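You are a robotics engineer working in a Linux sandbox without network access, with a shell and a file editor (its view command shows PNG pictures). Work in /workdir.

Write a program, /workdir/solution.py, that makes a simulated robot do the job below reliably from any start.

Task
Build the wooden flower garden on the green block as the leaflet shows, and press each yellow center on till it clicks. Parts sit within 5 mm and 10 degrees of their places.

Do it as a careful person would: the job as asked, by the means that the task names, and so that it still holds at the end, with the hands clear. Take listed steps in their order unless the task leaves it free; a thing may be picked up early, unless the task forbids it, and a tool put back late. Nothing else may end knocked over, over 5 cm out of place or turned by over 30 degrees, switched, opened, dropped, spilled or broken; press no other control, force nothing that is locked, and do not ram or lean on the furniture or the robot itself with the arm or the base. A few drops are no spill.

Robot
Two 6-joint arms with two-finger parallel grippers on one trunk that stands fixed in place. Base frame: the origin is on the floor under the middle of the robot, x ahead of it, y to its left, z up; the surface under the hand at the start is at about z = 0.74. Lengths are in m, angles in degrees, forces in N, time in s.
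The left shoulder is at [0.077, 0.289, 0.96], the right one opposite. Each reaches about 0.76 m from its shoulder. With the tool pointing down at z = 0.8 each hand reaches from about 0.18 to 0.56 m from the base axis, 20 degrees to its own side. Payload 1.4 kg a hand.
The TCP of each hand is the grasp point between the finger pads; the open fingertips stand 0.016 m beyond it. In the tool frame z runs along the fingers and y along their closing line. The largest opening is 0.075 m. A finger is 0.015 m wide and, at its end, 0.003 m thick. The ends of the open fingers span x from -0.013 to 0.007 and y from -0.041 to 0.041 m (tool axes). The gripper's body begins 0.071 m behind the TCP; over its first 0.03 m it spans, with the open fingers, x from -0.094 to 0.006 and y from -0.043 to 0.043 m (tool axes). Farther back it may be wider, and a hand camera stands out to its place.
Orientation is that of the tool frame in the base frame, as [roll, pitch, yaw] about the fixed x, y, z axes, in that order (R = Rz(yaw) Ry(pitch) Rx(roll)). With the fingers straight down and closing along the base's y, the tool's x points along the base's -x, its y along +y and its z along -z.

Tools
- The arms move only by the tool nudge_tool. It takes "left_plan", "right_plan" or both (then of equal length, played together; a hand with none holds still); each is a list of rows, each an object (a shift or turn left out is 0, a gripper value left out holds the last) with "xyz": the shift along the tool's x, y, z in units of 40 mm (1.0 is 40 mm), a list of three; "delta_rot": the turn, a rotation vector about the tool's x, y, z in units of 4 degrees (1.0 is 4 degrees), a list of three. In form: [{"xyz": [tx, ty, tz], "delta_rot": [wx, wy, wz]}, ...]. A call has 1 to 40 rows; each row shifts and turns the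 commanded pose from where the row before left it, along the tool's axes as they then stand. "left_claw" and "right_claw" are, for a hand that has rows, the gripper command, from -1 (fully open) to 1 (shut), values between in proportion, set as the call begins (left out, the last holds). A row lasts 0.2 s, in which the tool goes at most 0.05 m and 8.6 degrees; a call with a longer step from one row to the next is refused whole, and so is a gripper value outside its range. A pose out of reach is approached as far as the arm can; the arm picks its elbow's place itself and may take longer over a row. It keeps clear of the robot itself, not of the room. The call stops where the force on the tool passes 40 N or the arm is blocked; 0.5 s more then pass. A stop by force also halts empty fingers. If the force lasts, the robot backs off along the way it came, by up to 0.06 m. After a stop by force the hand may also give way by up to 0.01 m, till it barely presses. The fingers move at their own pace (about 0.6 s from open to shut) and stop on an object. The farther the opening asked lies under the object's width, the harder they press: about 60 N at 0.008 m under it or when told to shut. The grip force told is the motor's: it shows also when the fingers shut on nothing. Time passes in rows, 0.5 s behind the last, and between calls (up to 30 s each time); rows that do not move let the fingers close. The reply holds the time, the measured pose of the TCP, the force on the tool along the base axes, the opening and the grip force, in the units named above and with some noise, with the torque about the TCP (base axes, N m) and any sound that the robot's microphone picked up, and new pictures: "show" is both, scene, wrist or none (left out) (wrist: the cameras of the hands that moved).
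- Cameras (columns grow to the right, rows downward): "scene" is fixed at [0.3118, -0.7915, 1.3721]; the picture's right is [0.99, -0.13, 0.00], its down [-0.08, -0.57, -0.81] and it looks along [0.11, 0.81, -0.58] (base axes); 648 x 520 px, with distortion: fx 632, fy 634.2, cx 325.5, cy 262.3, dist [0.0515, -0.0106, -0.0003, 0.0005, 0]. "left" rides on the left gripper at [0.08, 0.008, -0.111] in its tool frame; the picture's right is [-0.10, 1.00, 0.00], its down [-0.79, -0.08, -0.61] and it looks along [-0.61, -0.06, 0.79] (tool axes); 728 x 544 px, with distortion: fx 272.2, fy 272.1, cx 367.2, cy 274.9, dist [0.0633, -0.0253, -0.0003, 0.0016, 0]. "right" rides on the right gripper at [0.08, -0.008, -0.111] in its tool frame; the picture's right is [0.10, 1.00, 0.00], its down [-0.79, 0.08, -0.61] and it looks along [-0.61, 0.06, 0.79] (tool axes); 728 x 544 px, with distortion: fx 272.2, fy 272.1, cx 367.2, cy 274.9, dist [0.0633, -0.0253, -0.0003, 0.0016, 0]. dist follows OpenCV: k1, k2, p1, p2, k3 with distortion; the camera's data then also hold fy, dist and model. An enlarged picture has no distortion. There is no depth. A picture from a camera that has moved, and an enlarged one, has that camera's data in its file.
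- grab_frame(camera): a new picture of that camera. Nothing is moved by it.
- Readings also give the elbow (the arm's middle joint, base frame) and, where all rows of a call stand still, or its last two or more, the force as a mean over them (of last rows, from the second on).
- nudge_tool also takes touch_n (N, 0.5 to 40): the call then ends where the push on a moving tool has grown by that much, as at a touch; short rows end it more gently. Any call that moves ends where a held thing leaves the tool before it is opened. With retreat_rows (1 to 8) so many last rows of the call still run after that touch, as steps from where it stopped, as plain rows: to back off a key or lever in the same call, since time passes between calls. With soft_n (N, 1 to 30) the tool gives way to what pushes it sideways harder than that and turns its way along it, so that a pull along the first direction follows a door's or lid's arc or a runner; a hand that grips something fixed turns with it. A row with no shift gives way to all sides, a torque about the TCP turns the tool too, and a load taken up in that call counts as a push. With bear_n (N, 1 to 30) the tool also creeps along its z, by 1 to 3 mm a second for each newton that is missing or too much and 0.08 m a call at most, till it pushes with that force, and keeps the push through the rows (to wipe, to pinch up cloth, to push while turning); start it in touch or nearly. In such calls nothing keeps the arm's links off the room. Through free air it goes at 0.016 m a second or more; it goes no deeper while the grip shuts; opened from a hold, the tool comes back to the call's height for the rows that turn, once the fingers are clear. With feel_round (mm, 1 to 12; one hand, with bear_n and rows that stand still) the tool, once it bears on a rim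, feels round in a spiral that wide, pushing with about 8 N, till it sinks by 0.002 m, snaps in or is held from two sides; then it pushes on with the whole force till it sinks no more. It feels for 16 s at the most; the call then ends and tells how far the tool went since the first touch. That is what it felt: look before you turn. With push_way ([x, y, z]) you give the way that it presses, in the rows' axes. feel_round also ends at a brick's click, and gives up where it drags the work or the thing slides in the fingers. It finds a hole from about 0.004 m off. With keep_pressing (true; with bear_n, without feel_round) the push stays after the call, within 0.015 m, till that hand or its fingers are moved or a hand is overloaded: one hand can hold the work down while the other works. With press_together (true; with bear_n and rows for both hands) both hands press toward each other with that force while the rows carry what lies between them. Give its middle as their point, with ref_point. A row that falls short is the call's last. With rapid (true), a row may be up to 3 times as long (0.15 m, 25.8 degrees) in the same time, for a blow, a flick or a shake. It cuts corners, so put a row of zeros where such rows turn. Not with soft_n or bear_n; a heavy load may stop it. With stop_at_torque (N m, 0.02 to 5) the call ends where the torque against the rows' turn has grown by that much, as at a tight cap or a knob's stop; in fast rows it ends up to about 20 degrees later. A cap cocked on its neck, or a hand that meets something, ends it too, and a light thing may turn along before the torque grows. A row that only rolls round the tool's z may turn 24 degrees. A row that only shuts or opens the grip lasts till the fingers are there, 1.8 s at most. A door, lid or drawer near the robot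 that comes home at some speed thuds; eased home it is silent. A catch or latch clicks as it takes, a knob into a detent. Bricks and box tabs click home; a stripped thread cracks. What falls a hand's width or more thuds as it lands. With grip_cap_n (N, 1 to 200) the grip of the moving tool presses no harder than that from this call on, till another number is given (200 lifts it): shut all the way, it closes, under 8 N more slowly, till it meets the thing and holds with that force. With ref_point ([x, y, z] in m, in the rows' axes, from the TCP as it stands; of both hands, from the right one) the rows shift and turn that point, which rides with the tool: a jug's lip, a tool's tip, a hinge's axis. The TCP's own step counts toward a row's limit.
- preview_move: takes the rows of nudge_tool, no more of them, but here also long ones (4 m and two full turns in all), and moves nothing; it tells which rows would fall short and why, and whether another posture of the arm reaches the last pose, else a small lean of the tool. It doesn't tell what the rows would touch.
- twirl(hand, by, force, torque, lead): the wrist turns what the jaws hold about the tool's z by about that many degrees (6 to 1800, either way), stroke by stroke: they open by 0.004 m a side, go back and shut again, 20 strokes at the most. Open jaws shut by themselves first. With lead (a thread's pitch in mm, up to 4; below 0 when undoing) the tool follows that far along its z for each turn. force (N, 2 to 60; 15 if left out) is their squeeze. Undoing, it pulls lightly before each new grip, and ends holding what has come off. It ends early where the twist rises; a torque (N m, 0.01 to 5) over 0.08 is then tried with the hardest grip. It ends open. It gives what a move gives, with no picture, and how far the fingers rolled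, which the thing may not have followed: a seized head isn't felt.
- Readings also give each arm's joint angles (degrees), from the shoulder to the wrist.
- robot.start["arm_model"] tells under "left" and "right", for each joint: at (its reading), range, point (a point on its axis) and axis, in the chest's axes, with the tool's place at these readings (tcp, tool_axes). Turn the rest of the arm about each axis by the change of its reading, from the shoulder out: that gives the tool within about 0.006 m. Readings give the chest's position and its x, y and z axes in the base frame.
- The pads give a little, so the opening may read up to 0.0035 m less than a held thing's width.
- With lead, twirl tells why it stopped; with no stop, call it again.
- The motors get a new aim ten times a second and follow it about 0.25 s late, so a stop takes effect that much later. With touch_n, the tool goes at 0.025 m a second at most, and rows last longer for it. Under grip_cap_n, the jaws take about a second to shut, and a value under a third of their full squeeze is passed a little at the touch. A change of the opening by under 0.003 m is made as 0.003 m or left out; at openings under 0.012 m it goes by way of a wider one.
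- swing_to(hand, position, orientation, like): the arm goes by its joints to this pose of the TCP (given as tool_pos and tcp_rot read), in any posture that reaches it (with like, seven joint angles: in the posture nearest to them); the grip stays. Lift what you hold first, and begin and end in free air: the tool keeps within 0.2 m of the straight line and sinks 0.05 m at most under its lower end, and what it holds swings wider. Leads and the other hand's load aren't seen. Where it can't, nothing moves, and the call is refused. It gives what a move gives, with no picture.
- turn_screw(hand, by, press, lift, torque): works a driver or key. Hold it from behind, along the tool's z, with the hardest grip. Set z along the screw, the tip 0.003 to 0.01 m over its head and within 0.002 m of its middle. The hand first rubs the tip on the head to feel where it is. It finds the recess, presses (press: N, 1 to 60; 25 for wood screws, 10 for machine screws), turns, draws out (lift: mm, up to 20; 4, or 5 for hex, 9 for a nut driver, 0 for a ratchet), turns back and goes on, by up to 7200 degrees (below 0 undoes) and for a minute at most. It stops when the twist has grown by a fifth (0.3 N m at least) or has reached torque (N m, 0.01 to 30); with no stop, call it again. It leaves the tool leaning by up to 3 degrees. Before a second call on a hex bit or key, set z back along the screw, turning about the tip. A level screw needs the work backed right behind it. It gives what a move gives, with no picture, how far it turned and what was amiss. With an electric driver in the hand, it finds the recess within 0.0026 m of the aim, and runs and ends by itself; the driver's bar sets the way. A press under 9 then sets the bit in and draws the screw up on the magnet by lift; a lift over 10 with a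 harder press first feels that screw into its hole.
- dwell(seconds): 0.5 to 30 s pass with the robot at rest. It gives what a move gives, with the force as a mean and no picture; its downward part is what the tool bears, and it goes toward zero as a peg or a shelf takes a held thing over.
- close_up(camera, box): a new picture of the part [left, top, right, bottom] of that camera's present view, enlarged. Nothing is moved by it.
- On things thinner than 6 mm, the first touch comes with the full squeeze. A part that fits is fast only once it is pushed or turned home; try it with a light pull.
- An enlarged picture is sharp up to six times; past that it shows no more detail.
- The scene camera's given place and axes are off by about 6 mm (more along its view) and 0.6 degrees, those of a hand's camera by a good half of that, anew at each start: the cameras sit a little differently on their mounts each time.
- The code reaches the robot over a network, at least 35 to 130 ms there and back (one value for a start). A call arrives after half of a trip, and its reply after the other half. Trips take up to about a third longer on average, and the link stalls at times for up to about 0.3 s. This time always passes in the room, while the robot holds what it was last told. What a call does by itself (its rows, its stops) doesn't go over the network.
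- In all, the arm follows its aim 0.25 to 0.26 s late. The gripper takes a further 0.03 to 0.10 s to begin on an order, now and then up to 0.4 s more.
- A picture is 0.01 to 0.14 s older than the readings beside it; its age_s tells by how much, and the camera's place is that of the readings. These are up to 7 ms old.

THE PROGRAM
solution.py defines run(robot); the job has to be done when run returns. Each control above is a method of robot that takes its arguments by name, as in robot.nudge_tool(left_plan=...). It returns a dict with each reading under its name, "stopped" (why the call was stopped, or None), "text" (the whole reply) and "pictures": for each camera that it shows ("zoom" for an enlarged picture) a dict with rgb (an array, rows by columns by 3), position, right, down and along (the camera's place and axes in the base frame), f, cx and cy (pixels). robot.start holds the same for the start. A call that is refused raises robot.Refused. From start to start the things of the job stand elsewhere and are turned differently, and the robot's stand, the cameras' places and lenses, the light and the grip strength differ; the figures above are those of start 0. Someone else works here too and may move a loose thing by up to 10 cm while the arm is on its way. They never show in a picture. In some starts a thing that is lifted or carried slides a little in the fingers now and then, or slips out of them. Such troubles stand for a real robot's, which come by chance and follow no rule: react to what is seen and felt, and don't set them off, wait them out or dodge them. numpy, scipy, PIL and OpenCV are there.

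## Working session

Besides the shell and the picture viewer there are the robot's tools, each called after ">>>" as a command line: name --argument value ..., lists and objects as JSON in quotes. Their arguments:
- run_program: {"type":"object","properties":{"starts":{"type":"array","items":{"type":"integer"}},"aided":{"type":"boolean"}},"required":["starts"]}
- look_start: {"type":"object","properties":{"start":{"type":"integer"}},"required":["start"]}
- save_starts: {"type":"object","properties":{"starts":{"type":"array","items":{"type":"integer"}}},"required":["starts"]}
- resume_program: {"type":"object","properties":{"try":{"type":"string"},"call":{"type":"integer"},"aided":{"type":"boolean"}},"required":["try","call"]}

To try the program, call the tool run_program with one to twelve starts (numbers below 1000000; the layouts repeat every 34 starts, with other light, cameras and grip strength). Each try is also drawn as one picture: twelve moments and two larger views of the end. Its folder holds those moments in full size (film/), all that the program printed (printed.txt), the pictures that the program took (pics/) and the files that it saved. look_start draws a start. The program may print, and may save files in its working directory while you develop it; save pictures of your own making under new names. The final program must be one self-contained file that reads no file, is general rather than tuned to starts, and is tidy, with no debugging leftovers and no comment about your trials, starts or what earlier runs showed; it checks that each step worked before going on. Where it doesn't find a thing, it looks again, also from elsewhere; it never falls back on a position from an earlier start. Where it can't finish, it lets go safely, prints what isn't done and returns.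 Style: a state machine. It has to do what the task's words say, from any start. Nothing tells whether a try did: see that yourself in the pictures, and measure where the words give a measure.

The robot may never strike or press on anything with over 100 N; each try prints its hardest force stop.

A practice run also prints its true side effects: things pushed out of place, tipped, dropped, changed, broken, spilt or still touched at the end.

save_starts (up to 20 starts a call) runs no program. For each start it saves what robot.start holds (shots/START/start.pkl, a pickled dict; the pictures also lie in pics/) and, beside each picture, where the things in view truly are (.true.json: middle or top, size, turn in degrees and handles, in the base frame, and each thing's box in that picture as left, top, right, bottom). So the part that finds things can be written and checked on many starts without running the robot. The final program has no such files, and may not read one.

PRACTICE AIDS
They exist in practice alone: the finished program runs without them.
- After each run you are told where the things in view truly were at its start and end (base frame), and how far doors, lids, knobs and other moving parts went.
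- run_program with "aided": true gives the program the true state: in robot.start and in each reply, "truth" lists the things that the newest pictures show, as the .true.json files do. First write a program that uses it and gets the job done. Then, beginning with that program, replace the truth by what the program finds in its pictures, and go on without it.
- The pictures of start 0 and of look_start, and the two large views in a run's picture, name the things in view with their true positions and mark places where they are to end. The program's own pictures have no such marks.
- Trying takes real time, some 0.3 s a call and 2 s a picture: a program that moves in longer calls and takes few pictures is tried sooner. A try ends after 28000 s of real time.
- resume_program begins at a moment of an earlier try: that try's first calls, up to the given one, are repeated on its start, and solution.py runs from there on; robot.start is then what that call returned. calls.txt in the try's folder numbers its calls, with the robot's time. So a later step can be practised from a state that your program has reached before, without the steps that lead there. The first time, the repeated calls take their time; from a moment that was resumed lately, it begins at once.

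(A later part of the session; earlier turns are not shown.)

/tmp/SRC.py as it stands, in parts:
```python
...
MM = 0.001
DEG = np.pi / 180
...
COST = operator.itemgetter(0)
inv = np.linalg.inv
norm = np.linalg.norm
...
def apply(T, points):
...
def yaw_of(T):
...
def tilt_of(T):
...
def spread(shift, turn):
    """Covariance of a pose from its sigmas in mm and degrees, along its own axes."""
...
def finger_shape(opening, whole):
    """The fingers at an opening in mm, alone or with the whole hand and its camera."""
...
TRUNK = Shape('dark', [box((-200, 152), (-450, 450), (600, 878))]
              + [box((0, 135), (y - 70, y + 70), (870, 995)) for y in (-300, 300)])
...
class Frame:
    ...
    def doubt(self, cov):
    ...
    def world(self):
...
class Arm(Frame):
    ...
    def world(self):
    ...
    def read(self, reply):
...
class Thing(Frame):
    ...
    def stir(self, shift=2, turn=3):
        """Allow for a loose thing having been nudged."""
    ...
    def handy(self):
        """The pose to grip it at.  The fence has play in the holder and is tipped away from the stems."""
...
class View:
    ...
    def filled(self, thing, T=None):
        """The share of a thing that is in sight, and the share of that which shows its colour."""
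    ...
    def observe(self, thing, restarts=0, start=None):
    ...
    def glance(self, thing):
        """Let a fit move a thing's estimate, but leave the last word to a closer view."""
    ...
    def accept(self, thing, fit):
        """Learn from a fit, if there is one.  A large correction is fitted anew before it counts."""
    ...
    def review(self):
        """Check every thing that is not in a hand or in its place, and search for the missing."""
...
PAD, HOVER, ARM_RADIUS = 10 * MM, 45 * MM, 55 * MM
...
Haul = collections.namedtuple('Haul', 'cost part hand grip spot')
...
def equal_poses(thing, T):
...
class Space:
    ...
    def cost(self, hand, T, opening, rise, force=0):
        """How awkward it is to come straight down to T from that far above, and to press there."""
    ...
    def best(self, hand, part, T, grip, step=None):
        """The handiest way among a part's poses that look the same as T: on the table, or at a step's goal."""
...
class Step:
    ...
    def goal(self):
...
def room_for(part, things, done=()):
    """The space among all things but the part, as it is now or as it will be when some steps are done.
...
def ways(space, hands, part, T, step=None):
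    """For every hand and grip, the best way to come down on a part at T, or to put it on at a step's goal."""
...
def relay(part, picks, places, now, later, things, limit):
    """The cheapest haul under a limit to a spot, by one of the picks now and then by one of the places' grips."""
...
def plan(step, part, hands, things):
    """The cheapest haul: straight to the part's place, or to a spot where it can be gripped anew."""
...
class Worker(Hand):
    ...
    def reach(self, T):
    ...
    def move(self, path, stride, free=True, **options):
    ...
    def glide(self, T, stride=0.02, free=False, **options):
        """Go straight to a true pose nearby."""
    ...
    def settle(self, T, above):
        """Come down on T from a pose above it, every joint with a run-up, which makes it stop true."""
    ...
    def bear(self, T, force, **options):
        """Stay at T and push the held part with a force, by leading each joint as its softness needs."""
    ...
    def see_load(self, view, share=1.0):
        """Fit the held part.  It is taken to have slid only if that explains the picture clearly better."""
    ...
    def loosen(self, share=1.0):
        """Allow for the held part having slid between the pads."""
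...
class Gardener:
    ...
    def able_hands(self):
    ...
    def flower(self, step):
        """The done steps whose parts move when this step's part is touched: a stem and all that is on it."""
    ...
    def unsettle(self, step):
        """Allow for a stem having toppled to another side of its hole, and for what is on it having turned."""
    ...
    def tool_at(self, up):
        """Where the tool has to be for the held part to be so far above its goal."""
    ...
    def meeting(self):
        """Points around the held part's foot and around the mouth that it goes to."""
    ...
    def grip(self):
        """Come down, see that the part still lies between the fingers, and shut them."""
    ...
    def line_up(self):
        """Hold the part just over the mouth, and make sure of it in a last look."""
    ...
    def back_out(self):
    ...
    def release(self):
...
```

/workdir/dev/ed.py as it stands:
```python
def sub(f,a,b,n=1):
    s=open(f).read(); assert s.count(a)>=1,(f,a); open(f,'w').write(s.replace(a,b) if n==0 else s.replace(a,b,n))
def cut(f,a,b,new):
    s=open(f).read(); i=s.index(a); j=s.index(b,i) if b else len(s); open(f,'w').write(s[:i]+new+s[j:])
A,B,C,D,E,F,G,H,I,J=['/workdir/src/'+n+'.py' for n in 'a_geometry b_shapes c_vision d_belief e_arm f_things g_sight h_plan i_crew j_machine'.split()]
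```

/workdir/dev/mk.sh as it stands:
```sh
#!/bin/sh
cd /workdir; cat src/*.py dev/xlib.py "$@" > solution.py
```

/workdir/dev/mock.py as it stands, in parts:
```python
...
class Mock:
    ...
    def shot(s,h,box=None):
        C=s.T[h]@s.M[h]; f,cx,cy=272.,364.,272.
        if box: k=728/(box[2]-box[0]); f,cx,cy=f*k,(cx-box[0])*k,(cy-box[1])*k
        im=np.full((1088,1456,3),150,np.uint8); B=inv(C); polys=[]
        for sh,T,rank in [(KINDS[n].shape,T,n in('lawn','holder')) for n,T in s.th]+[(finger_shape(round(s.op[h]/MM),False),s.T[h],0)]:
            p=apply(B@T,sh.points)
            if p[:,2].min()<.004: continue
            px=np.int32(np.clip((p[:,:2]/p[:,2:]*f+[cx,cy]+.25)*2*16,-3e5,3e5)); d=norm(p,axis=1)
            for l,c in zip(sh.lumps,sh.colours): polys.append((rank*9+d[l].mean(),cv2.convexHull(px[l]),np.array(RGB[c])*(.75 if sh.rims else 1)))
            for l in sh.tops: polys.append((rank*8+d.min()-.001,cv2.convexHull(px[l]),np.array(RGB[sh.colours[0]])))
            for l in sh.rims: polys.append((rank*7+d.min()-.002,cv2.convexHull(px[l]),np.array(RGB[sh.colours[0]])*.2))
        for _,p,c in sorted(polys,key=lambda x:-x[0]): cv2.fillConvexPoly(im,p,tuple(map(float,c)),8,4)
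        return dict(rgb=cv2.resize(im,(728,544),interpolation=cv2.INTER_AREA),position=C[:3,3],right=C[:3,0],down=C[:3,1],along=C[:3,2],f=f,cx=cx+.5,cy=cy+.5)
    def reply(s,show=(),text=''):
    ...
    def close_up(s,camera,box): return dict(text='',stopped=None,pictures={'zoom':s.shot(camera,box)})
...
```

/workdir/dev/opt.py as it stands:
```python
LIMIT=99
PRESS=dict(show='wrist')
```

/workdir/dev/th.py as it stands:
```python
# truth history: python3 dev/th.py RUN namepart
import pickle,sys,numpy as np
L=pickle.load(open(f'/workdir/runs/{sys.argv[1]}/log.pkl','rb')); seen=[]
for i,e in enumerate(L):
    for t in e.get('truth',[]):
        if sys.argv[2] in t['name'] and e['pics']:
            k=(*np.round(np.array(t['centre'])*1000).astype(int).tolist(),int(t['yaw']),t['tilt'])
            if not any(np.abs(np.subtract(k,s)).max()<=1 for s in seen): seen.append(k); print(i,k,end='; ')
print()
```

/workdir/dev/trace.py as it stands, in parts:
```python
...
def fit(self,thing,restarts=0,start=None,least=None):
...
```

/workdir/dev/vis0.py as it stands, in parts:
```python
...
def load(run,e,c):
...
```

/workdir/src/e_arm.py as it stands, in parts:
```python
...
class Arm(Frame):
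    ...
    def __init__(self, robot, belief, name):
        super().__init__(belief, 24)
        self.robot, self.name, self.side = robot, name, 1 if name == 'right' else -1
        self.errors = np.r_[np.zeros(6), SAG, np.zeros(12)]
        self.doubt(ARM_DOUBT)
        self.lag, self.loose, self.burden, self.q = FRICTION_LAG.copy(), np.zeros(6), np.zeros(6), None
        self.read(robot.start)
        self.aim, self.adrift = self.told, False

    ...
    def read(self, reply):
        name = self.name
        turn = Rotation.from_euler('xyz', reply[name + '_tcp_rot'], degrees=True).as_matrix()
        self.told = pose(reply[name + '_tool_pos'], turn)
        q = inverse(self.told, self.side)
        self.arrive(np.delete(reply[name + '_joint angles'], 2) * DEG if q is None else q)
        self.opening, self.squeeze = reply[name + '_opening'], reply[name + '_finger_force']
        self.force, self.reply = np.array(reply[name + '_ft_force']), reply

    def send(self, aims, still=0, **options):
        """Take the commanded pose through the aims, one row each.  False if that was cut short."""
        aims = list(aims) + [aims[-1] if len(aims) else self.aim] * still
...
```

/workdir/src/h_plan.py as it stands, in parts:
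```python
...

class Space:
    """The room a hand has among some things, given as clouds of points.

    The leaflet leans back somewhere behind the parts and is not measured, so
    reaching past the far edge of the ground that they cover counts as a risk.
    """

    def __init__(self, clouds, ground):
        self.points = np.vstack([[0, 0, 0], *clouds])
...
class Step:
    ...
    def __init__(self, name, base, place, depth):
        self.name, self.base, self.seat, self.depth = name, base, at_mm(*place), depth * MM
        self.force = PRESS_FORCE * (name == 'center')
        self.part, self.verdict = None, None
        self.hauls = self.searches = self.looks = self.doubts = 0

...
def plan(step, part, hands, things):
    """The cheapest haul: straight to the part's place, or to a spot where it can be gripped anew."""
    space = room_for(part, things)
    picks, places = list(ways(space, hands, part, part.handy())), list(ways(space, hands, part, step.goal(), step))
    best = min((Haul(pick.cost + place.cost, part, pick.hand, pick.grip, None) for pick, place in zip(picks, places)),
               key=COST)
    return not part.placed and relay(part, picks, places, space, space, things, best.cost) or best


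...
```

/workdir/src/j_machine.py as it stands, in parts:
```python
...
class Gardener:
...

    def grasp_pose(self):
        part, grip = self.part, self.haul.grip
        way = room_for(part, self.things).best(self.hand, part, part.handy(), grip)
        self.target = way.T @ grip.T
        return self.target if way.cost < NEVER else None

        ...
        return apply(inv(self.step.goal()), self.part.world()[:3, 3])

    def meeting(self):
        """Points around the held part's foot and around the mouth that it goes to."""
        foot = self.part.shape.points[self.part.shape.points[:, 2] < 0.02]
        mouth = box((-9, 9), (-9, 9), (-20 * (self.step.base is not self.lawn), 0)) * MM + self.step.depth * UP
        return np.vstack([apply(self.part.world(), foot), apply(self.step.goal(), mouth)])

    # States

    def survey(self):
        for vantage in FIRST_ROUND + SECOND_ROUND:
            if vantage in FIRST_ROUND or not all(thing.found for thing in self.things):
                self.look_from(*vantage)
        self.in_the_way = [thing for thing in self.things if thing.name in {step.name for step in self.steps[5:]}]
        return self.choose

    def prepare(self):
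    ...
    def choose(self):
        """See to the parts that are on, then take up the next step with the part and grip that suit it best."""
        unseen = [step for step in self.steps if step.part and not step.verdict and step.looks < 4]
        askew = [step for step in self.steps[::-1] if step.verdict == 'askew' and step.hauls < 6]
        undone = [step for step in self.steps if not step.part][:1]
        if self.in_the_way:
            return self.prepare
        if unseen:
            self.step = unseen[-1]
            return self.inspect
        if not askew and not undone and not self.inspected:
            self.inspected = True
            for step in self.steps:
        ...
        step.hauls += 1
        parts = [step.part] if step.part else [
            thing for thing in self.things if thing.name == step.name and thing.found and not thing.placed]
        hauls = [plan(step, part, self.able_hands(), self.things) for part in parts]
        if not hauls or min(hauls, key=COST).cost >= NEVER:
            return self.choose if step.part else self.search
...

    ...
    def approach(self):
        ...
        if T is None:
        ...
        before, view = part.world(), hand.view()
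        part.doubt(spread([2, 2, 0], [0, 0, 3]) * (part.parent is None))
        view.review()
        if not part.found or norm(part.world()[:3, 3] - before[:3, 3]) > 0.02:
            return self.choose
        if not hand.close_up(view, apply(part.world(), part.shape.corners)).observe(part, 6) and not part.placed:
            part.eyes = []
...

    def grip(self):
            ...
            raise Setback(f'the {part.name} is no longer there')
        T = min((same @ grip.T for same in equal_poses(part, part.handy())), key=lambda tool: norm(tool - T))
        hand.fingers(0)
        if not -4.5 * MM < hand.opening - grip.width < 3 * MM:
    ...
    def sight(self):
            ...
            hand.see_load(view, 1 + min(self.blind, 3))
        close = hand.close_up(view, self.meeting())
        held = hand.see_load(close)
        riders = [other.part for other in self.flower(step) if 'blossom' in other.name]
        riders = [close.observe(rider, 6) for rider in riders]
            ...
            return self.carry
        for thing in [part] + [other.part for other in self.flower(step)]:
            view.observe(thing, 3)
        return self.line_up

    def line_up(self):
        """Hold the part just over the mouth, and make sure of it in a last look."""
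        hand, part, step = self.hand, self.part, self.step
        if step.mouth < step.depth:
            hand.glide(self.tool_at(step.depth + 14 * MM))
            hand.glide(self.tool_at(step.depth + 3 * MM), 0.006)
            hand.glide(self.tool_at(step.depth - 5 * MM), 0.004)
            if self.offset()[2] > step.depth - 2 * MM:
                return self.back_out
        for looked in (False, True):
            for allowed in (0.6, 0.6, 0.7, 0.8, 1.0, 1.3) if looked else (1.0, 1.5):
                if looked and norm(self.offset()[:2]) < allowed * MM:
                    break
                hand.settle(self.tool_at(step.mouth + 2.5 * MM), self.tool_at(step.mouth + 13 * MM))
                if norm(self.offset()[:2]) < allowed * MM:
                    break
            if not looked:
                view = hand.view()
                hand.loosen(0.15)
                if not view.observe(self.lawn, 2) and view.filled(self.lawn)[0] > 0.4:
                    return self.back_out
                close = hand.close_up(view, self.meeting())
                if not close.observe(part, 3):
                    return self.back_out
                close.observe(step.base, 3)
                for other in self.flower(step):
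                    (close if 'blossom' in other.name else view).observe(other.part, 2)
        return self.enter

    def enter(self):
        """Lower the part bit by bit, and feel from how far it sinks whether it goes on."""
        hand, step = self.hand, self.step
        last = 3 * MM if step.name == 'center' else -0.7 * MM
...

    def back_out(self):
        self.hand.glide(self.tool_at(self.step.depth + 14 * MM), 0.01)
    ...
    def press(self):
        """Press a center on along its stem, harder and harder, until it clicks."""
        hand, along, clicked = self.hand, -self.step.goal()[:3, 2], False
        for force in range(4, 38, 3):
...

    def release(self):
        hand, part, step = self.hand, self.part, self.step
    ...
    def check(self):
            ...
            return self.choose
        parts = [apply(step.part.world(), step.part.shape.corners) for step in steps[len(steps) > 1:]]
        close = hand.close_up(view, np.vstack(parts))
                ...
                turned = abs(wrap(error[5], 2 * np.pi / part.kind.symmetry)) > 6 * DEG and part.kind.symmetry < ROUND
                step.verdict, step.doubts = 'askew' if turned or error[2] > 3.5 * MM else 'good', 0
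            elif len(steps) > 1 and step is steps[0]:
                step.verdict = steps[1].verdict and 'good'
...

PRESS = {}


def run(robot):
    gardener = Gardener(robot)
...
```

```bash
cd /workdir; python3 - <<'X'
import sys; sys.path.insert(0,'dev')
from ed import *
sub(E," * SIGN","")
sub(E,"""        self.read(robot.start)
""","""        self.clicks = 0
        self.read(robot.start)
""")
sub(E,"""        self.force, self.reply = np.array(reply[name + '_ft_force']), reply
""","""        self.force, self.reply = np.array(reply[name + '_ft_force']), reply
        self.clicks += any(line.startswith('heard') and ('snap' in line or 'click' in line)
                           for line in reply['text'].splitlines())
""")
sub(H,"""        self.force = PRESS""","""        self.gates = [(self.depth, 2 if base.name == 'lawn' else 1)]  # heights where it may stick, and tries at each
        self.gates += [(42 * MM, 6)] * (name == 'leaf')  # the shoulder below the stem's thin tip
        self.force = PRESS""")
sub(H,"""    return not part.placed and relay(part, picks, places, space, space, things, best.cost) or best
""",'''    return relay(part, picks, places, space, space, things, best.cost) or best


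def plan_straightening(step, hands, things):
    """The cheapest grip by which to turn a part that sits askew."""
    space, part, hauls = room_for(step.part, things), step.part, []
    for way in ways(space, hands, part, part.world()):
        after = space.cost(way.hand, nearest_equal(part, step.goal(), way.T) @ way.grip.T, way.grip.slack, HOVER)
        hauls.append(Haul(way.cost + after, part, way.hand, way.grip, None))
    return min(hauls, key=COST)
''')
sub(H,"""class Space:""","""def nearest_equal(thing, T, wish):
    return min(equal_poses(thing, T), key=lambda same: norm(same - wish))


class Space:""")
cut(J,"        parts = [step.part] if step.part else [","        if not hauls or min","""        if step.part:
            hauls = [plan_straightening(step, self.able_hands(), self.things)]
        else:
            hauls = [plan(step, thing, self.able_hands(), self.things) for thing in self.things
                     if thing.name == step.name and thing.found and not thing.placed]
""")
sub(J,"""        part.doubt(spread([2, 2, 0], [0, 0, 3]) * (part.parent is None))
        view.review()
        if not part.found or norm(part.world()[:3, 3] - before[:3, 3]) > 0.02:
            return self.choose
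""","""        part.stir()
        view.review()
        if not part.found or norm(part.world()[:3, 3] - before[:3, 3]) > 0.02:
            return self.choose
        part.stir()
        if part.placed:
            self.unsettle(self.step)
            self.glance(view, self.step)
""")
sub(J,"observe(part, 6) and not part.placed:","observe(part, 12) and not part.placed:")
sub(J,"""        T = min((same @ grip.T for same in equal_poses(part, part.handy())), key=lambda tool: norm(tool - T))
""","""        T = nearest_equal(part, part.handy(), T @ inv(grip.T)) @ grip.T
""")
sub(J,"""    def grasp_pose(self):""","""    def glance(self, view, step):
        for other in self.flower(step):
            view.glance(other.part)

    def grasp_pose(self):""")
sub(J,"""        close = hand.close_up(view, self.meeting())
        held = hand.see_load(close)
""","""        self.glance(view, step)
        close = hand.close_up(view, self.meeting())
        held = hand.see_load(close)
""")
sub(J,"""        for thing in [part] + [other.part for other in self.flower(step)]:
            view.observe(thing, 3)
        return self.line_up
""","""        for thing in [part] + [other.part for other in self.flower(step)]:
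            view.observe(thing, 3)
        tips = apply(inv(part.local), finger_shape(round(hand.opening / MM), False).corners)
        slid = tips[:, 2].min() < -0.3 * MM and step.force or tilt_of(self.haul.grip.T @ part.local) > 20 * DEG
        return self.put_away if slid else self.line_up
""")
cut(J,"    def line_up(self):","    def back_out(self):",'''    def line_up(self):
        """Hold the part just over the mouth, and make sure of it in a last look."""
        hand, part, step = self.hand, self.part, self.step
        self.hover(step.depth, (1.0, 1.5))
        view = hand.view()
        hand.loosen(0.15)
        if not view.accept(self.lawn, view.fit(self.lawn, 2, least=0.5)) and view.filled(self.lawn)[0] > 0.4:
            return self.back_out
        close = hand.close_up(view, self.meeting())
        if not close.accept(part, close.fit(part, 3, least=part.kind.support - 0.1)):
            return self.back_out
        close.observe(step.base, 3)
        for other in self.flower(step):
            (close if 'blossom' in other.name else view).observe(other.part, 2)
        return self.enter

    def enter(self):
        """Lower the part bit by bit, and feel from how far it sinks whether it goes on."""
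        step, last = self.step, 3 * MM if self.step.force else -0.7 * MM
        self.hand.clicks = 0
        for gate, tries in step.gates:
            if gate < step.depth and not self.sink(gate + 3 * MM):
                return self.back_out
            if not any(self.hover(gate, (0.6, 0.6, 0.7, 0.8, 1.0, 1.3)) and self.sink(gate - 5.5 * MM)
                       for _ in range(tries)):
                return self.back_out
        heights = gate - np.array([11.5, 21, 31]) * MM
        if not all(self.sink(height) for height in [*heights[heights > last + 2 * MM], last]):
            return self.back_out
        return self.press if step.force else self.release

''')
sub(J,"""    # States
""",'''    def hover(self, gate, tolerances):
        """Come down to just over a gate, again and again until lined up.  False if something is in the way."""
        inner = gate < self.step.depth
        for allowed in np.array(tolerances) * MM + 0.3 * MM * inner:
            offset = self.offset()
            if norm(offset[:2]) < allowed and gate + 0.8 * MM < offset[2] < gate + 6 * MM:
                break
            self.hand.settle(self.tool_at(gate + 2.5 * MM), self.tool_at(gate + (9 if inner else 13) * MM))
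            if self.offset()[2] > gate + 10 * MM:
                return False
        return True

    def sink(self, height):
        """Lower the held part to a height above its seat.  False if it does not get there."""
        self.hand.glide(self.tool_at(height), 0.004)
        return self.offset()[2] < max(height + 3.2 * MM, 6 * MM)

    # States
''')
cut(J,"        hand, along, clicked = self.hand","    def release(self):",'''        hand, along = self.hand, -self.step.goal()[:3, 2]
        force = 0
        while force < 37 and not hand.clicks:
            force += 3
            if not hand.bear(self.tool_at(self.offset()[2] - 0.6 * MM), force * along):
                break
        for force in np.linspace(force * (not hand.adrift), 0, 4)[1:]:
            hand.bear(self.tool_at(self.offset()[2] + 1.2 * MM), force * along)
        return self.release if hand.clicks else self.back_out

    def straighten(self):
        """Turn a part that sits askew about its stem, and put it down on its seat."""
        hand, part, period = self.hand, self.part, 2 * np.pi / self.part.kind.symmetry
        hand.see_load(hand.view())
        yaw, height, arc = yaw_of(inv(self.step.goal()) @ part.world()), max(self.offset()[2], 0.3 * MM), []
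        for self.turn in np.linspace(yaw, round(yaw / period) * period, 6)[1:]:
            arc.append(hand.reach(self.tool_at(height)))
        hand.move(arc, 0.006, free=False)
        hand.glide(self.tool_at(-0.3 * MM), 0.004)
        return self.release

''')
sub(J,"""        parts = [apply(step.part.world()""","""        self.glance(view, self.step)
        parts = [apply(step.part.world()""")
sub(J,"""                step.verdict, step.doubts = 'askew' if turned or error[2] > 3.5 * MM else 'good', 0
""","""                high = error[2] > 3.5 * MM and not step.force  # a center has clicked
                step.verdict, step.doubts = 'askew' if turned or high else 'good', 0
""")
sub(J,"""PRESS = {}


""","")
X
echo 'LIMIT=99' > dev/opt.py; grep -h "heard" runs/018_start2/trace.txt | head -2; python3 -c "
import pickle
L=pickle.load(open('/workdir/runs/018_start2/log.pkl','rb'))
print([e['text'] for e in L if 'snap' in e.get('text','')][0])"; export OMP_NUM_THREADS=1; sh dev/mk.sh dev/trace.py dev/opt.py; sed -i "s/(rank\*9+d\[l\].mean(),cv2/(rank*9+d[l].mean()-.02*(c=='yellow'),cv2/" dev/mock.py; timeout 500 python3 dev/mock.py 2; python3 dev/sm.py mock2 | cut -c1-150 | tail -8
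```

```text
    @484 t807 off [-0.9 0.5 -1.0] F [1.2 0.5 15.3] op 17.2 sq 57  heard: snap
    @513 t854 off [-0.7 1.1 -1.3] F [0.7 0.6 13.4] op 17.2 sq 58  heard: snap
time: 806.7
left_tool_pos: [0.2548, 0.3808, 1.0426]
left_tcp_rot: [179.1, 14.9, 179.6]
left_ft_force: [0.3, 0.4, -1.2]
left_moment: [-0.02, 0.02, 0.04]
left_opening: 0.0642
left_finger_force: 0.0
left_joint angles: [-22.0, -15.4, 0.0, 102.7, 78.6, 85.2, -21.7]
left_elbow: [0.0129, 0.2809, 1.2138]
right_tool_pos: [0.2987, -0.1788, 0.8585]
right_tcp_rot: [176.7, 18.0, -105.5]
right_ft_force: [1.2, 0.5, 15.3]
right_moment: [0.09, -0.01, -0.01]
right_opening: 0.0172
right_finger_force: 56.7
right_joint angles: [24.1, 3.4, 0.0, 128.9, 38.6, 74.1, -49.7]
right_elbow: [0.092, -0.285, 1.2241]
right joints allow a turn about the tool's z of: [180.0, -70.0]
chest position: [-0.0001, 0.0001, 0.96]
chest axes: [[1.0, 0.0, 0.0001], [0.0, 1.0, -0.0001], [-0.0001, 0.0001, 1.0]]
heard: snap
not done: center None
not done: center None
calls 297 sim 573 real 108
[('lon', 1, 27, -18), ('mid', 76, 27, -18), ('sho', -74, 26, -18), ('fen', -35, -35, -18), ('pin', -76, 29, 67), ('pur', 1, 28, 132), ('red', 75, 28, 97), ('toa', 76, -31, -18), ('lea', 75, 28, 55), ('lea', -75, 28, 25), ('lea', 0, 28, 90), ('cen', -91, 43, 49), ('cen', 39, 57, -25), ('cen', -75, 29, 76)]
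@129 leaf R 15 c2.4: S@136 (-0.1,-0.2 t0)>-0 {1/0 0/-1}
@151 leaf R 29 c2.4: S@158 (-0.0,0.2 t0)>-0 {0/0 0/-0}
@173 pink blossom R 8 c1.5: S@180 (-0.0,-0.0 t1)>-0 !shor#191(.04) {1/0 -1/1 -0/-0}
@191 red blossom R 8 c1.8: S@198 (0.2,-0.1 t0)>-0 !midd#209(.11) {0/-0 -0/0 -0/-1}
@209 purple blossom L 22 c1.7: S@217 (-0.8,-0.1 t0)>-0 !long#230(.00) {0/-0 0/-0 0/-1}
@230 center R 8 x-1 c5.2: S@238 !shor#239(.00) (0.0,0.1 t1)>3 *0N(-15,15) *0N(-15,15) *0N(-15,15) *0N(-15,14) !cent#258(.00) {1/0 -0/0 -0/-0 ?} I@258 
@260 center L 22 x-4 c6.3: S@268 !shor#269(.00) (1.1,-1.1 t1)>3 *0N(-0,-0) *0N(-0,-0) !shor#289(.00) {1/0 -0/1 -0/-0 0/-0}
@289 center R 29 x-5 c6.9: S@297 !midd#298(.00) (-0.1,-0.1 t0)>3 *0N(-37,29) *0N(-37,29) *0N(-37,29) *0N(-37,29) !cent#317(.00) !red#317(.00) {1/0 0/-
```

>>> run_program --starts '[1,3,4,6,7,8,10,11]' --aided true

```text
start 1: the program ran to its end; ended at 337 s after 114 calls; force stops 0; side effects: none; picture: runs/019_start1/film.png
truly, at the start (base frame, m): lawn block middle [0.247, -0.252, 0.753], turned -100.0 degrees; short stem middle [0.252, -0.463, 0.797], turned -177.0 degrees; leaf pair middle [0.247, 0.077, 0.744], turned 99.0 degrees; pink blossom middle [0.421, -0.214, 0.744], turned 60.0 degrees; long stem middle [0.302, -0.461, 0.83], turned -177.0 degrees; leaf pair middle [0.357, -0.045, 0.744], turned 151.0 degrees; purple blossom middle [0.325, 0.063, 0.744], turned 17.0 degrees; middling stem middle [0.202, -0.466, 0.812], turned -177.0 degrees; leaf pair middle [0.191, -0.544, 0.744], turned 122.0 degrees; red blossom middle [0.236, -0.066, 0.744], turned -81.0 degrees; picket fence middle [0.225, -0.421, 0.776], turned -177.0 degrees; wooden toadstool middle [0.365, -0.446, 0.766], turned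 102.0 degrees; flower center middle [0.356, -0.215, 0.748], turned -159.0 degrees; flower center middle [0.29, 0.003, 0.748], turned -141.0 degrees; flower center middle [0.436, -0.301, 0.748], turned 150.0 degrees; stem block middle [0.226, -0.443, 0.752], turned -177.0 degrees
truly, at the end (base frame, m): lawn block middle [0.247, -0.252, 0.753], turned -100.0 degrees; short stem middle [0.246, -0.559, 0.746], turned 176.0 degrees; leaf pair middle [0.247, 0.077, 0.744], turned 99.0 degrees; pink blossom middle [0.421, -0.214, 0.744], turned 60.0 degrees; long stem middle [0.292, -0.573, 0.746], turned 3.0 degrees; leaf pair middle [0.357, -0.045, 0.744], turned 151.0 degrees; purple blossom middle [0.325, 0.063, 0.744], turned 17.0 degrees; middling stem middle [0.204, -0.561, 0.755], turned 173.0 degrees; leaf pair middle [0.191, -0.544, 0.744], turned 122.0 degrees; red blossom middle [0.236, -0.066, 0.744], turned -81.0 degrees; picket fence middle [0.219, -0.211, 0.778], turned -100.0 degrees; wooden toadstool middle [0.203, -0.321, 0.774], turned 127.0 degrees; flower center middle [0.356, -0.215, 0.748], turned -159.0 degrees; flower center middle [0.29, 0.003, 0.748], turned -141.0 degrees; flower center middle [0.436, -0.301, 0.748], turned 150.0 degrees; stem block middle [0.225, -0.442, 0.752], turned -178.0 degrees
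not done: long stem None
not done: middling stem None
not done: short stem None
not done: leaf None
not done: leaf None
not done: leaf None
not done: pink blossom None
not done: red blossom None
not done: purple blossom None
not done: center None
not done: center None
not done: center None

start 3: the program ran to its end; ended at 871 s after 514 calls; force stops 0; side effects: none; picture: runs/019_start3/film.png
truly, at the start (base frame, m): lawn block middle [0.312, -0.093, 0.753], turned -98.0 degrees; short stem middle [0.312, -0.33, 0.797], turned -158.0 degrees; leaf pair middle [0.512, -0.047, 0.744], turned -93.0 degrees; pink blossom middle [0.228, 0.137, 0.744], turned -73.0 degrees; long stem middle [0.358, -0.311, 0.83], turned -158.0 degrees; leaf pair middle [0.488, 0.241, 0.744], turned -80.0 degrees; purple blossom middle [0.488, 0.085, 0.744], turned -69.0 degrees; middling stem middle [0.269, -0.345, 0.813], turned -162.0 degrees; leaf pair middle [0.436, -0.278, 0.744], turned -178.0 degrees; red blossom middle [0.54, -0.153, 0.744], turned 0.0 degrees; picket fence middle [0.272, -0.298, 0.776], turned -158.0 degrees; wooden toadstool middle [0.467, -0.368, 0.766], turned -122.0 degrees; flower center middle [0.348, 0.121, 0.748], turned 106.0 degrees; flower center middle [0.456, -0.034, 0.748], turned -92.0 degrees; flower center middle [0.435, -0.199, 0.748], turned -65.0 degrees; stem block middle [0.281, -0.318, 0.752], turned -158.0 degrees
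truly, at the end (base frame, m): lawn block middle [0.312, -0.093, 0.753], turned -98.0 degrees; short stem middle [0.351, -0.022, 0.799], turned -112.0 degrees; leaf pair middle [0.329, -0.171, 0.825], turned -98.0 degrees; pink blossom middle [0.351, -0.023, 0.837], turned 22.0 degrees; long stem middle [0.341, -0.099, 0.832], turned -121.0 degrees; leaf pair middle [0.351, -0.022, 0.795], turned -98.0 degrees; purple blossom middle [0.343, -0.102, 0.902], turned -98.0 degrees; middling stem middle [0.329, -0.171, 0.814], turned -153.0 degrees; leaf pair middle [0.342, -0.1, 0.861], turned -98.0 degrees; red blossom middle [0.329, -0.171, 0.867], turned -38.0 degrees; picket fence middle [0.282, -0.053, 0.778], turned -98.0 degrees; wooden toadstool middle [0.271, -0.164, 0.774], turned -150.0 degrees; flower center middle [0.348, 0.121, 0.748], turned 106.0 degrees; flower center middle [0.456, -0.034, 0.748], turned -92.0 degrees; flower center middle [0.435, -0.199, 0.748], turned -65.0 degrees; stem block middle [0.28, -0.318, 0.752], turned -158.0 degrees
not done: center None
not done: center None
not done: center None

start 4: the program ran to its end; ended at 732 s after 403 calls; force stops 0; side effects: none; picture: runs/019_start4/film.png
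truly, at the start (base frame, m): lawn block middle [0.32, -0.136, 0.753], turned -90.0 degrees; short stem middle [0.375, -0.384, 0.797], turned 178.0 degrees; leaf pair middle [0.267, 0.08, 0.744], turned -69.0 degrees; pink blossom middle [0.334, 0.176, 0.744], turned 169.0 degrees; long stem middle [0.425, -0.386, 0.83], turned 178.0 degrees; leaf pair middle [0.249, 0.181, 0.744], turned 177.0 degrees; purple blossom middle [0.367, 0.079, 0.744], turned 148.0 degrees; middling stem middle [0.325, -0.382, 0.812], turned 178.0 degrees; leaf pair middle [0.492, -0.132, 0.744], turned 174.0 degrees; red blossom middle [0.468, -0.062, 0.744], turned -48.0 degrees; picket fence middle [0.351, -0.339, 0.776], turned 178.0 degrees; wooden toadstool middle [0.442, -0.231, 0.766], turned -104.0 degrees; flower center middle [0.189, -0.004, 0.748], turned -30.0 degrees; flower center middle [0.228, -0.117, 0.748], turned 141.0 degrees; flower center middle [0.525, 0.073, 0.748], turned 74.0 degrees; worn pad middle [0.25, 0.295, 0.744], turned 180.0 degrees
truly, at the end (base frame, m): lawn block middle [0.32, -0.136, 0.753], turned -90.0 degrees; short stem middle [0.348, -0.062, 0.799], turned -121.0 degrees; leaf pair middle [0.347, -0.212, 0.825], turned -90.0 degrees; pink blossom middle [0.349, -0.062, 0.837], turned 150.0 degrees; long stem middle [0.348, -0.136, 0.832], turned -135.0 degrees; leaf pair middle [0.348, -0.137, 0.86], turned 90.0 degrees; purple blossom middle [0.348, -0.136, 0.902], turned 150.0 degrees; middling stem middle [0.348, -0.212, 0.814], turned -151.0 degrees; leaf pair middle [0.348, -0.062, 0.795], turned 89.0 degrees; red blossom middle [0.348, -0.211, 0.867], turned -90.0 degrees; picket fence middle [0.285, -0.101, 0.778], turned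 -90.0 degrees; wooden toadstool middle [0.289, -0.212, 0.774], turned -83.0 degrees; flower center middle [0.193, -0.076, 0.748], turned -30.0 degrees; flower center middle [0.348, -0.212, 0.881], turned 145.0 degrees; flower center middle [0.348, -0.062, 0.851], turned 61.0 degrees; new pad middle [0.27, 0.39, 0.744], turned 180.0 degrees
not done: center None

start 6: the program ran to its end; ended at 1027 s after 592 calls; force stops 0; side effects: none; picture: runs/019_start6/film.png
truly, at the start (base frame, m): lawn block middle [0.324, -0.187, 0.753], turned 105.0 degrees; short stem middle [0.403, -0.426, 0.797], turned -176.0 degrees; leaf pair middle [0.327, 0.067, 0.744], turned 145.0 degrees; pink blossom middle [0.448, 0.195, 0.744], turned 94.0 degrees; long stem middle [0.453, -0.423, 0.83], turned -176.0 degrees; leaf pair middle [0.533, 0.049, 0.744], turned 32.0 degrees; purple blossom middle [0.406, -0.013, 0.744], turned -164.0 degrees; middling stem middle [0.353, -0.429, 0.812], turned -176.0 degrees; leaf pair middle [0.542, -0.152, 0.744], turned -20.0 degrees; red blossom middle [0.457, -0.12, 0.744], turned -7.0 degrees; picket fence middle [0.375, -0.384, 0.776], turned -176.0 degrees; wooden toadstool middle [0.452, -0.268, 0.766], turned 38.0 degrees; flower center middle [0.369, 0.199, 0.748], turned 67.0 degrees; flower center middle [0.458, 0.065, 0.748], turned 17.0 degrees; flower center middle [0.496, -0.06, 0.748], turned 168.0 degrees; worn pad middle [0.3, 0.295, 0.744], turned 180.0 degrees
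truly, at the end (base frame, m): lawn block middle [0.324, -0.187, 0.753], turned 105.0 degrees; short stem middle [0.316, -0.267, 0.799], turned -135.0 degrees; leaf pair middle [0.316, -0.267, 0.795], turned 105.0 degrees; pink blossom middle [0.316, -0.267, 0.837], turned -75.0 degrees; long stem middle [0.297, -0.193, 0.832], turned -120.0 degrees; leaf pair middle [0.297, -0.192, 0.861], turned -76.0 degrees; purple blossom middle [0.298, -0.191, 0.903], turned -134.0 degrees; middling stem middle [0.277, -0.122, 0.814], turned -133.0 degrees; leaf pair middle [0.277, -0.122, 0.825], turned 105.0 degrees; red blossom middle [0.277, -0.122, 0.867], turned -14.0 degrees; picket fence middle [0.367, -0.211, 0.778], turned 105.0 degrees; wooden toadstool middle [0.334, -0.106, 0.774], turned 79.0 degrees; flower center middle [0.277, -0.122, 0.881], turned 18.0 degrees; flower center middle [0.298, -0.191, 0.916], turned 76.0 degrees; flower center middle [0.316, -0.267, 0.851], turned 88.0 degrees; new pad middle [0.32, 0.39, 0.744], turned 180.0 degrees

start 7: the program ran to its end; ended at 442 s after 193 calls; force stops 0; side effects: none; picture: runs/019_start7/film.png
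truly, at the start (base frame, m): lawn block middle [0.41, -0.141, 0.753], turned -106.0 degrees; short stem middle [0.441, -0.395, 0.797], turned 173.0 degrees; leaf pair middle [0.339, 0.041, 0.744], turned -144.0 degrees; pink blossom middle [0.495, 0.181, 0.744], turned -132.0 degrees; long stem middle [0.49, -0.401, 0.83], turned 173.0 degrees; leaf pair middle [0.454, 0.089, 0.744], turned -132.0 degrees; purple blossom middle [0.615, 0.013, 0.744], turned 154.0 degrees; middling stem middle [0.391, -0.389, 0.812], turned 173.0 degrees; leaf pair middle [0.542, -0.224, 0.744], turned 11.0 degrees; red blossom middle [0.635, 0.127, 0.744], turned -69.0 degrees; picket fence middle [0.421, -0.349, 0.776], turned 173.0 degrees; wooden toadstool middle [0.546, -0.459, 0.766], turned -9.0 degrees; flower center middle [0.55, -0.094, 0.748], turned 159.0 degrees; flower center middle [0.613, -0.176, 0.748], turned -24.0 degrees; flower center middle [0.333, 0.106, 0.748], turned 128.0 degrees; worn pad middle [0.35, 0.295, 0.744], turned 180.0 degrees
truly, at the end (base frame, m): lawn block middle [0.41, -0.141, 0.753], turned -106.0 degrees; short stem middle [0.428, -0.397, 0.798], turned -180.0 degrees; leaf pair middle [0.339, 0.041, 0.744], turned -144.0 degrees; pink blossom middle [0.495, 0.181, 0.744], turned -132.0 degrees; long stem middle [0.437, -0.149, 0.832], turned -150.0 degrees; leaf pair middle [0.454, 0.089, 0.744], turned -132.0 degrees; purple blossom middle [0.615, 0.013, 0.744], turned 154.0 degrees; middling stem middle [0.378, -0.39, 0.813], turned 175.0 degrees; leaf pair middle [0.542, -0.224, 0.744], turned 11.0 degrees; red blossom middle [0.635, 0.127, 0.744], turned -69.0 degrees; picket fence middle [0.387, -0.098, 0.778], turned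 -106.0 degrees; wooden toadstool middle [0.36, -0.205, 0.774], turned 41.0 degrees; flower center middle [0.55, -0.094, 0.748], turned 159.0 degrees; flower center middle [0.613, -0.176, 0.748], turned -24.0 degrees; flower center middle [0.333, 0.106, 0.748], turned 128.0 degrees; new pad middle [0.37, 0.39, 0.744], turned 180.0 degrees
not done: middling stem None
not done: short stem None
not done: leaf None
not done: leaf None
not done: leaf None
not done: pink blossom None
not done: red blossom None
not done: purple blossom None
not done: center None
not done: center None
not done: center None

start 8: the program ran to its end; ended at 805 s after 476 calls; force stops 0; side effects: garden eye2 is still touched; picture: runs/019_start8/film.png
truly, at the start (base frame, m): lawn block middle [0.395, -0.106, 0.753], turned -97.0 degrees; short stem middle [0.444, -0.439, 0.797], turned 179.0 degrees; leaf pair middle [0.442, 0.178, 0.744], turned 135.0 degrees; pink blossom middle [0.481, 0.076, 0.744], turned -99.0 degrees; long stem middle [0.494, -0.439, 0.83], turned 179.0 degrees; leaf pair middle [0.635, 0.047, 0.744], turned 38.0 degrees; purple blossom middle [0.543, -0.012, 0.744], turned -157.0 degrees; middling stem middle [0.394, -0.438, 0.812], turned 179.0 degrees; leaf pair middle [0.63, -0.016, 0.744], turned -165.0 degrees; red blossom middle [0.532, -0.105, 0.744], turned 137.0 degrees; picket fence middle [0.42, -0.395, 0.776], turned 179.0 degrees; wooden toadstool middle [0.568, -0.257, 0.766], turned -159.0 degrees; flower center middle [0.316, 0.068, 0.748], turned -123.0 degrees; flower center middle [0.355, 0.233, 0.748], turned 34.0 degrees; flower center middle [0.559, 0.182, 0.748], turned -174.0 degrees; stem block middle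 [0.419, -0.417, 0.752], turned 179.0 degrees
truly, at the end (base frame, m): lawn block middle [0.395, -0.106, 0.753], turned -97.0 degrees; short stem middle [0.432, -0.036, 0.799], turned -130.0 degrees; leaf pair middle [0.432, -0.035, 0.795], turned 83.0 degrees; pink blossom middle [0.432, -0.036, 0.837], turned -157.0 degrees; long stem middle [0.423, -0.11, 0.832], turned -146.0 degrees; leaf pair middle [0.423, -0.109, 0.86], turned 89.0 degrees; purple blossom middle [0.423, -0.11, 0.902], turned -157.0 degrees; middling stem middle [0.413, -0.184, 0.814], turned -156.0 degrees; leaf pair middle [0.413, -0.184, 0.825], turned -97.0 degrees; red blossom middle [0.413, -0.184, 0.867], turned -97.0 degrees; picket fence middle [0.365, -0.067, 0.778], turned -97.0 degrees; wooden toadstool middle [0.355, -0.177, 0.774], turned -100.0 degrees; flower center middle [0.432, -0.036, 0.851], turned -98.0 degrees; flower center middle [0.413, -0.184, 0.881], turned -39.0 degrees; flower center middle [0.262, 0.379, 1.032], turned -177.0 degrees; new pad middle [0.37, 0.39, 0.744], turned 180.0 degrees
not done: center None

start 10: the program ran to its end; ended at 578 s after 368 calls; force stops 0; side effects: garden fence is still touched; picture: runs/019_start10/film.png
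truly, at the start (base frame, m): lawn block middle [0.388, -0.031, 0.753], turned -104.0 degrees; short stem middle [0.497, -0.303, 0.797], turned -154.0 degrees; leaf pair middle [0.342, 0.181, 0.744], turned 83.0 degrees; pink blossom middle [0.521, 0.292, 0.744], turned 30.0 degrees; long stem middle [0.542, -0.282, 0.83], turned -154.0 degrees; leaf pair middle [0.297, 0.331, 0.744], turned -92.0 degrees; purple blossom middle [0.603, 0.168, 0.744], turned -52.0 degrees; middling stem middle [0.452, -0.325, 0.812], turned -154.0 degrees; leaf pair middle [0.507, -0.049, 0.744], turned 117.0 degrees; red blossom middle [0.635, 0.038, 0.744], turned 101.0 degrees; picket fence middle [0.456, -0.274, 0.776], turned -154.0 degrees; wooden toadstool middle [0.509, 0.041, 0.766], turned -75.0 degrees; flower center middle [0.52, -0.182, 0.748], turned 162.0 degrees; flower center middle [0.523, 0.171, 0.748], turned -8.0 degrees; flower center middle [0.421, 0.245, 0.748], turned -71.0 degrees; worn pad middle [0.35, 0.395, 0.744], turned 180.0 degrees
truly, at the end (base frame, m): lawn block middle [0.388, -0.03, 0.753], turned -104.0 degrees; short stem middle [0.497, -0.303, 0.797], turned -154.0 degrees; leaf pair middle [0.342, 0.181, 0.744], turned 83.0 degrees; pink blossom middle [0.521, 0.292, 0.744], turned 30.0 degrees; long stem middle [0.542, -0.281, 0.83], turned -154.0 degrees; leaf pair middle [0.297, 0.331, 0.744], turned -92.0 degrees; purple blossom middle [0.603, 0.168, 0.744], turned -52.0 degrees; middling stem middle [0.452, -0.325, 0.812], turned -154.0 degrees; leaf pair middle [0.507, -0.049, 0.744], turned 117.0 degrees; red blossom middle [0.635, 0.038, 0.744], turned 101.0 degrees; picket fence middle [0.237, -0.371, 1.007], turned -180.0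 degrees; wooden toadstool middle [0.509, 0.041, 0.766], turned -75.0 degrees; flower center middle [0.52, -0.182, 0.748], turned 162.0 degrees; flower center middle [0.523, 0.171, 0.748], turned -8.0 degrees; flower center middle [0.421, 0.245, 0.748], turned -71.0 degrees; worn pad middle [0.35, 0.395, 0.744], turned 180.0 degrees
not done: fence None
not done: toadstool None
not done: long stem None
not done: middling stem None
not done: short stem None
not done: leaf None
not done: leaf None
not done: leaf None
not done: pink blossom None
not done: red blossom None
not done: purple blossom None
not done: center None
not done: center None
not done: center None

start 11: the program ran to its end; ended at 868 s after 481 calls; force stops 0; side effects: none; picture: runs/019_start11/film.png
truly, at the start (base frame, m): lawn block middle [0.303, -0.12, 0.753], turned -87.0 degrees; short stem middle [0.382, -0.38, 0.797], turned -163.0 degrees; leaf pair middle [0.3, 0.046, 0.744], turned 54.0 degrees; pink blossom middle [0.578, 0.083, 0.744], turned 106.0 degrees; long stem middle [0.43, -0.365, 0.83], turned -163.0 degrees; leaf pair middle [0.514, -0.123, 0.744], turned 21.0 degrees; purple blossom middle [0.479, 0.097, 0.744], turned 175.0 degrees; middling stem middle [0.334, -0.394, 0.812], turned -163.0 degrees; leaf pair middle [0.323, -0.496, 0.744], turned -44.0 degrees; red blossom middle [0.427, -0.204, 0.744], turned -86.0 degrees; picket fence middle [0.346, -0.345, 0.776], turned -163.0 degrees; wooden toadstool middle [0.528, -0.282, 0.766], turned 73.0 degrees; flower center middle [0.455, -0.09, 0.748], turned 156.0 degrees; flower center middle [0.211, 0.119, 0.748], turned -166.0 degrees; flower center middle [0.198, -0.215, 0.748],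 turned 26.0 degrees; stem block middle [0.352, -0.366, 0.752], turned -163.0 degrees
truly, at the end (base frame, m): lawn block middle [0.303, -0.12, 0.753], turned -87.0 degrees; short stem middle [0.326, -0.043, 0.799], turned -99.0 degrees; leaf pair middle [0.335, -0.193, 0.825], turned -87.0 degrees; pink blossom middle [0.326, -0.044, 0.837], turned 33.0 degrees; long stem middle [0.333, -0.115, 0.832], turned -131.0 degrees; leaf pair middle [0.334, -0.114, 0.86], turned 94.0 degrees; purple blossom middle [0.336, -0.113, 0.902], turned 154.0 degrees; middling stem middle [0.335, -0.193, 0.814], turned -146.0 degrees; leaf pair middle [0.326, -0.044, 0.795], turned -87.0 degrees; red blossom middle [0.335, -0.193, 0.867], turned -87.0 degrees; picket fence middle [0.266, -0.087, 0.778], turned -86.0 degrees; wooden toadstool middle [0.276, -0.197, 0.774], turned 20.0 degrees; flower center middle [0.326, -0.044, 0.851], turned 140.0 degrees; flower center middle [0.211, 0.119, 0.748], turned -166.0 degrees; flower center middle [0.198, -0.215, 0.748], turned 26.0 degrees; new pad middle [0.27, 0.39, 0.744], turned 180.0 degrees
not done: center None
not done: center None
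```

```bash
cd /workdir
cat > dev/s.sh <<'E'
#!/bin/sh
# sh dev/s.sh RUN [from to] : compact trace without the harmless hidden-stem fails
python3 /workdir/dev/sm.py "$@" | sed -E 's/ !(shor|midd|long)#[0-9]+\(\.[0-9]+\)//g; s/(\*-?[0-9]+N\([^)]*\))( \*-?[0-9]+N\([^)]*\))+/\1/g' | cut -c1-${W:-330}
E
for s in 1 7 10; do sh dev/s.sh 019_start$s; done; python3 dev/th.py 019_start1 stem;  python3 dev/th.py 019_start7 stem
```

```text
@17 fence R 0 x18 c5.5: !fenc#21(.39) <@23: thud, thud> S@24 (-0.2,0.3 t0)>1 {0/1}
@37 toadstool R -16 x3 c8.0: S@47 (0.7,0.4 t0)>1 {1/-0} <SEARCH @65> <SEARCH @81> <SEARCH @97> <FINISH @113 t334>

@10 fence R 15 x15 c2.1: S@18 (1.2,-0.1 t0)>0 {0/0}
@52 toadstool R 90 x-10 c11.6 RELAY:
@54 toadstool R 15 x-3 c1.8: S@61 (1.2,-0.4 t0)>0 {0/-0}
@89 long stem R 15 x-3 c0.5: S@98 (0.7,-1.5 t0)>18X S@125 (-0.5,0.8 t0)>0 {1/-1}
@140 middling stem R 8 x-1 c0.3: <RECOVER @142 the middling stem cannot be made out> <SEARCH @144> <SEARCH @160> <SEARCH @176> <FINISH @192 t440>

@10 fence R 15 x15 c2.1: S@18 (1.8,0.4 t0)>24X S@53 (3.1,-0.1 t0)>24X S@88 (-0.1,1.8 t0)>25X S@123 (2.6,0.5 t0)>24X S@158 (-1.1,1.8 t0)>24X S@193 (-1.0,1.5 t0)>25X S@228 (-0.4,1.4 t0)>24X S@263 (0.8,0.3 t0)>24X S@298 (1.1,-0.1 t0)>25X S@333 (0.1,0.3 t0)>24X <PUT_AWAY @367> <FINISH @367 t573>
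0 (252, -463, 797, -177, 0); 0 (302, -461, 830, -177, 0); 0 (202, -466, 812, -177, 0); 0 (226, -443, 752, -177, 0); 24 (246, -559, 746, 176, 94); 24 (292, -573, 746, 3, 88); 24 (204, -561, 755, 173, 80); 
0 (441, -395, 797, 173, 0); 0 (490, -401, 830, 173, 0); 0 (391, -389, 812, 173, 0); 3 (418, -370, 752, 173, 0); 18 (428, -397, 798, -180, 6); 18 (486, -402, 830, 175, 4); 18 (379, -390, 813, 175, 3); 18 (409, -370, 752, 174, 0); 98 (450, -143, 865, -150, 4); 102 (437, -149, 852, -150, 0); 125 (451, -142, 865, -150, 0); 139 (437, -149, 832, -150, 0); 
```

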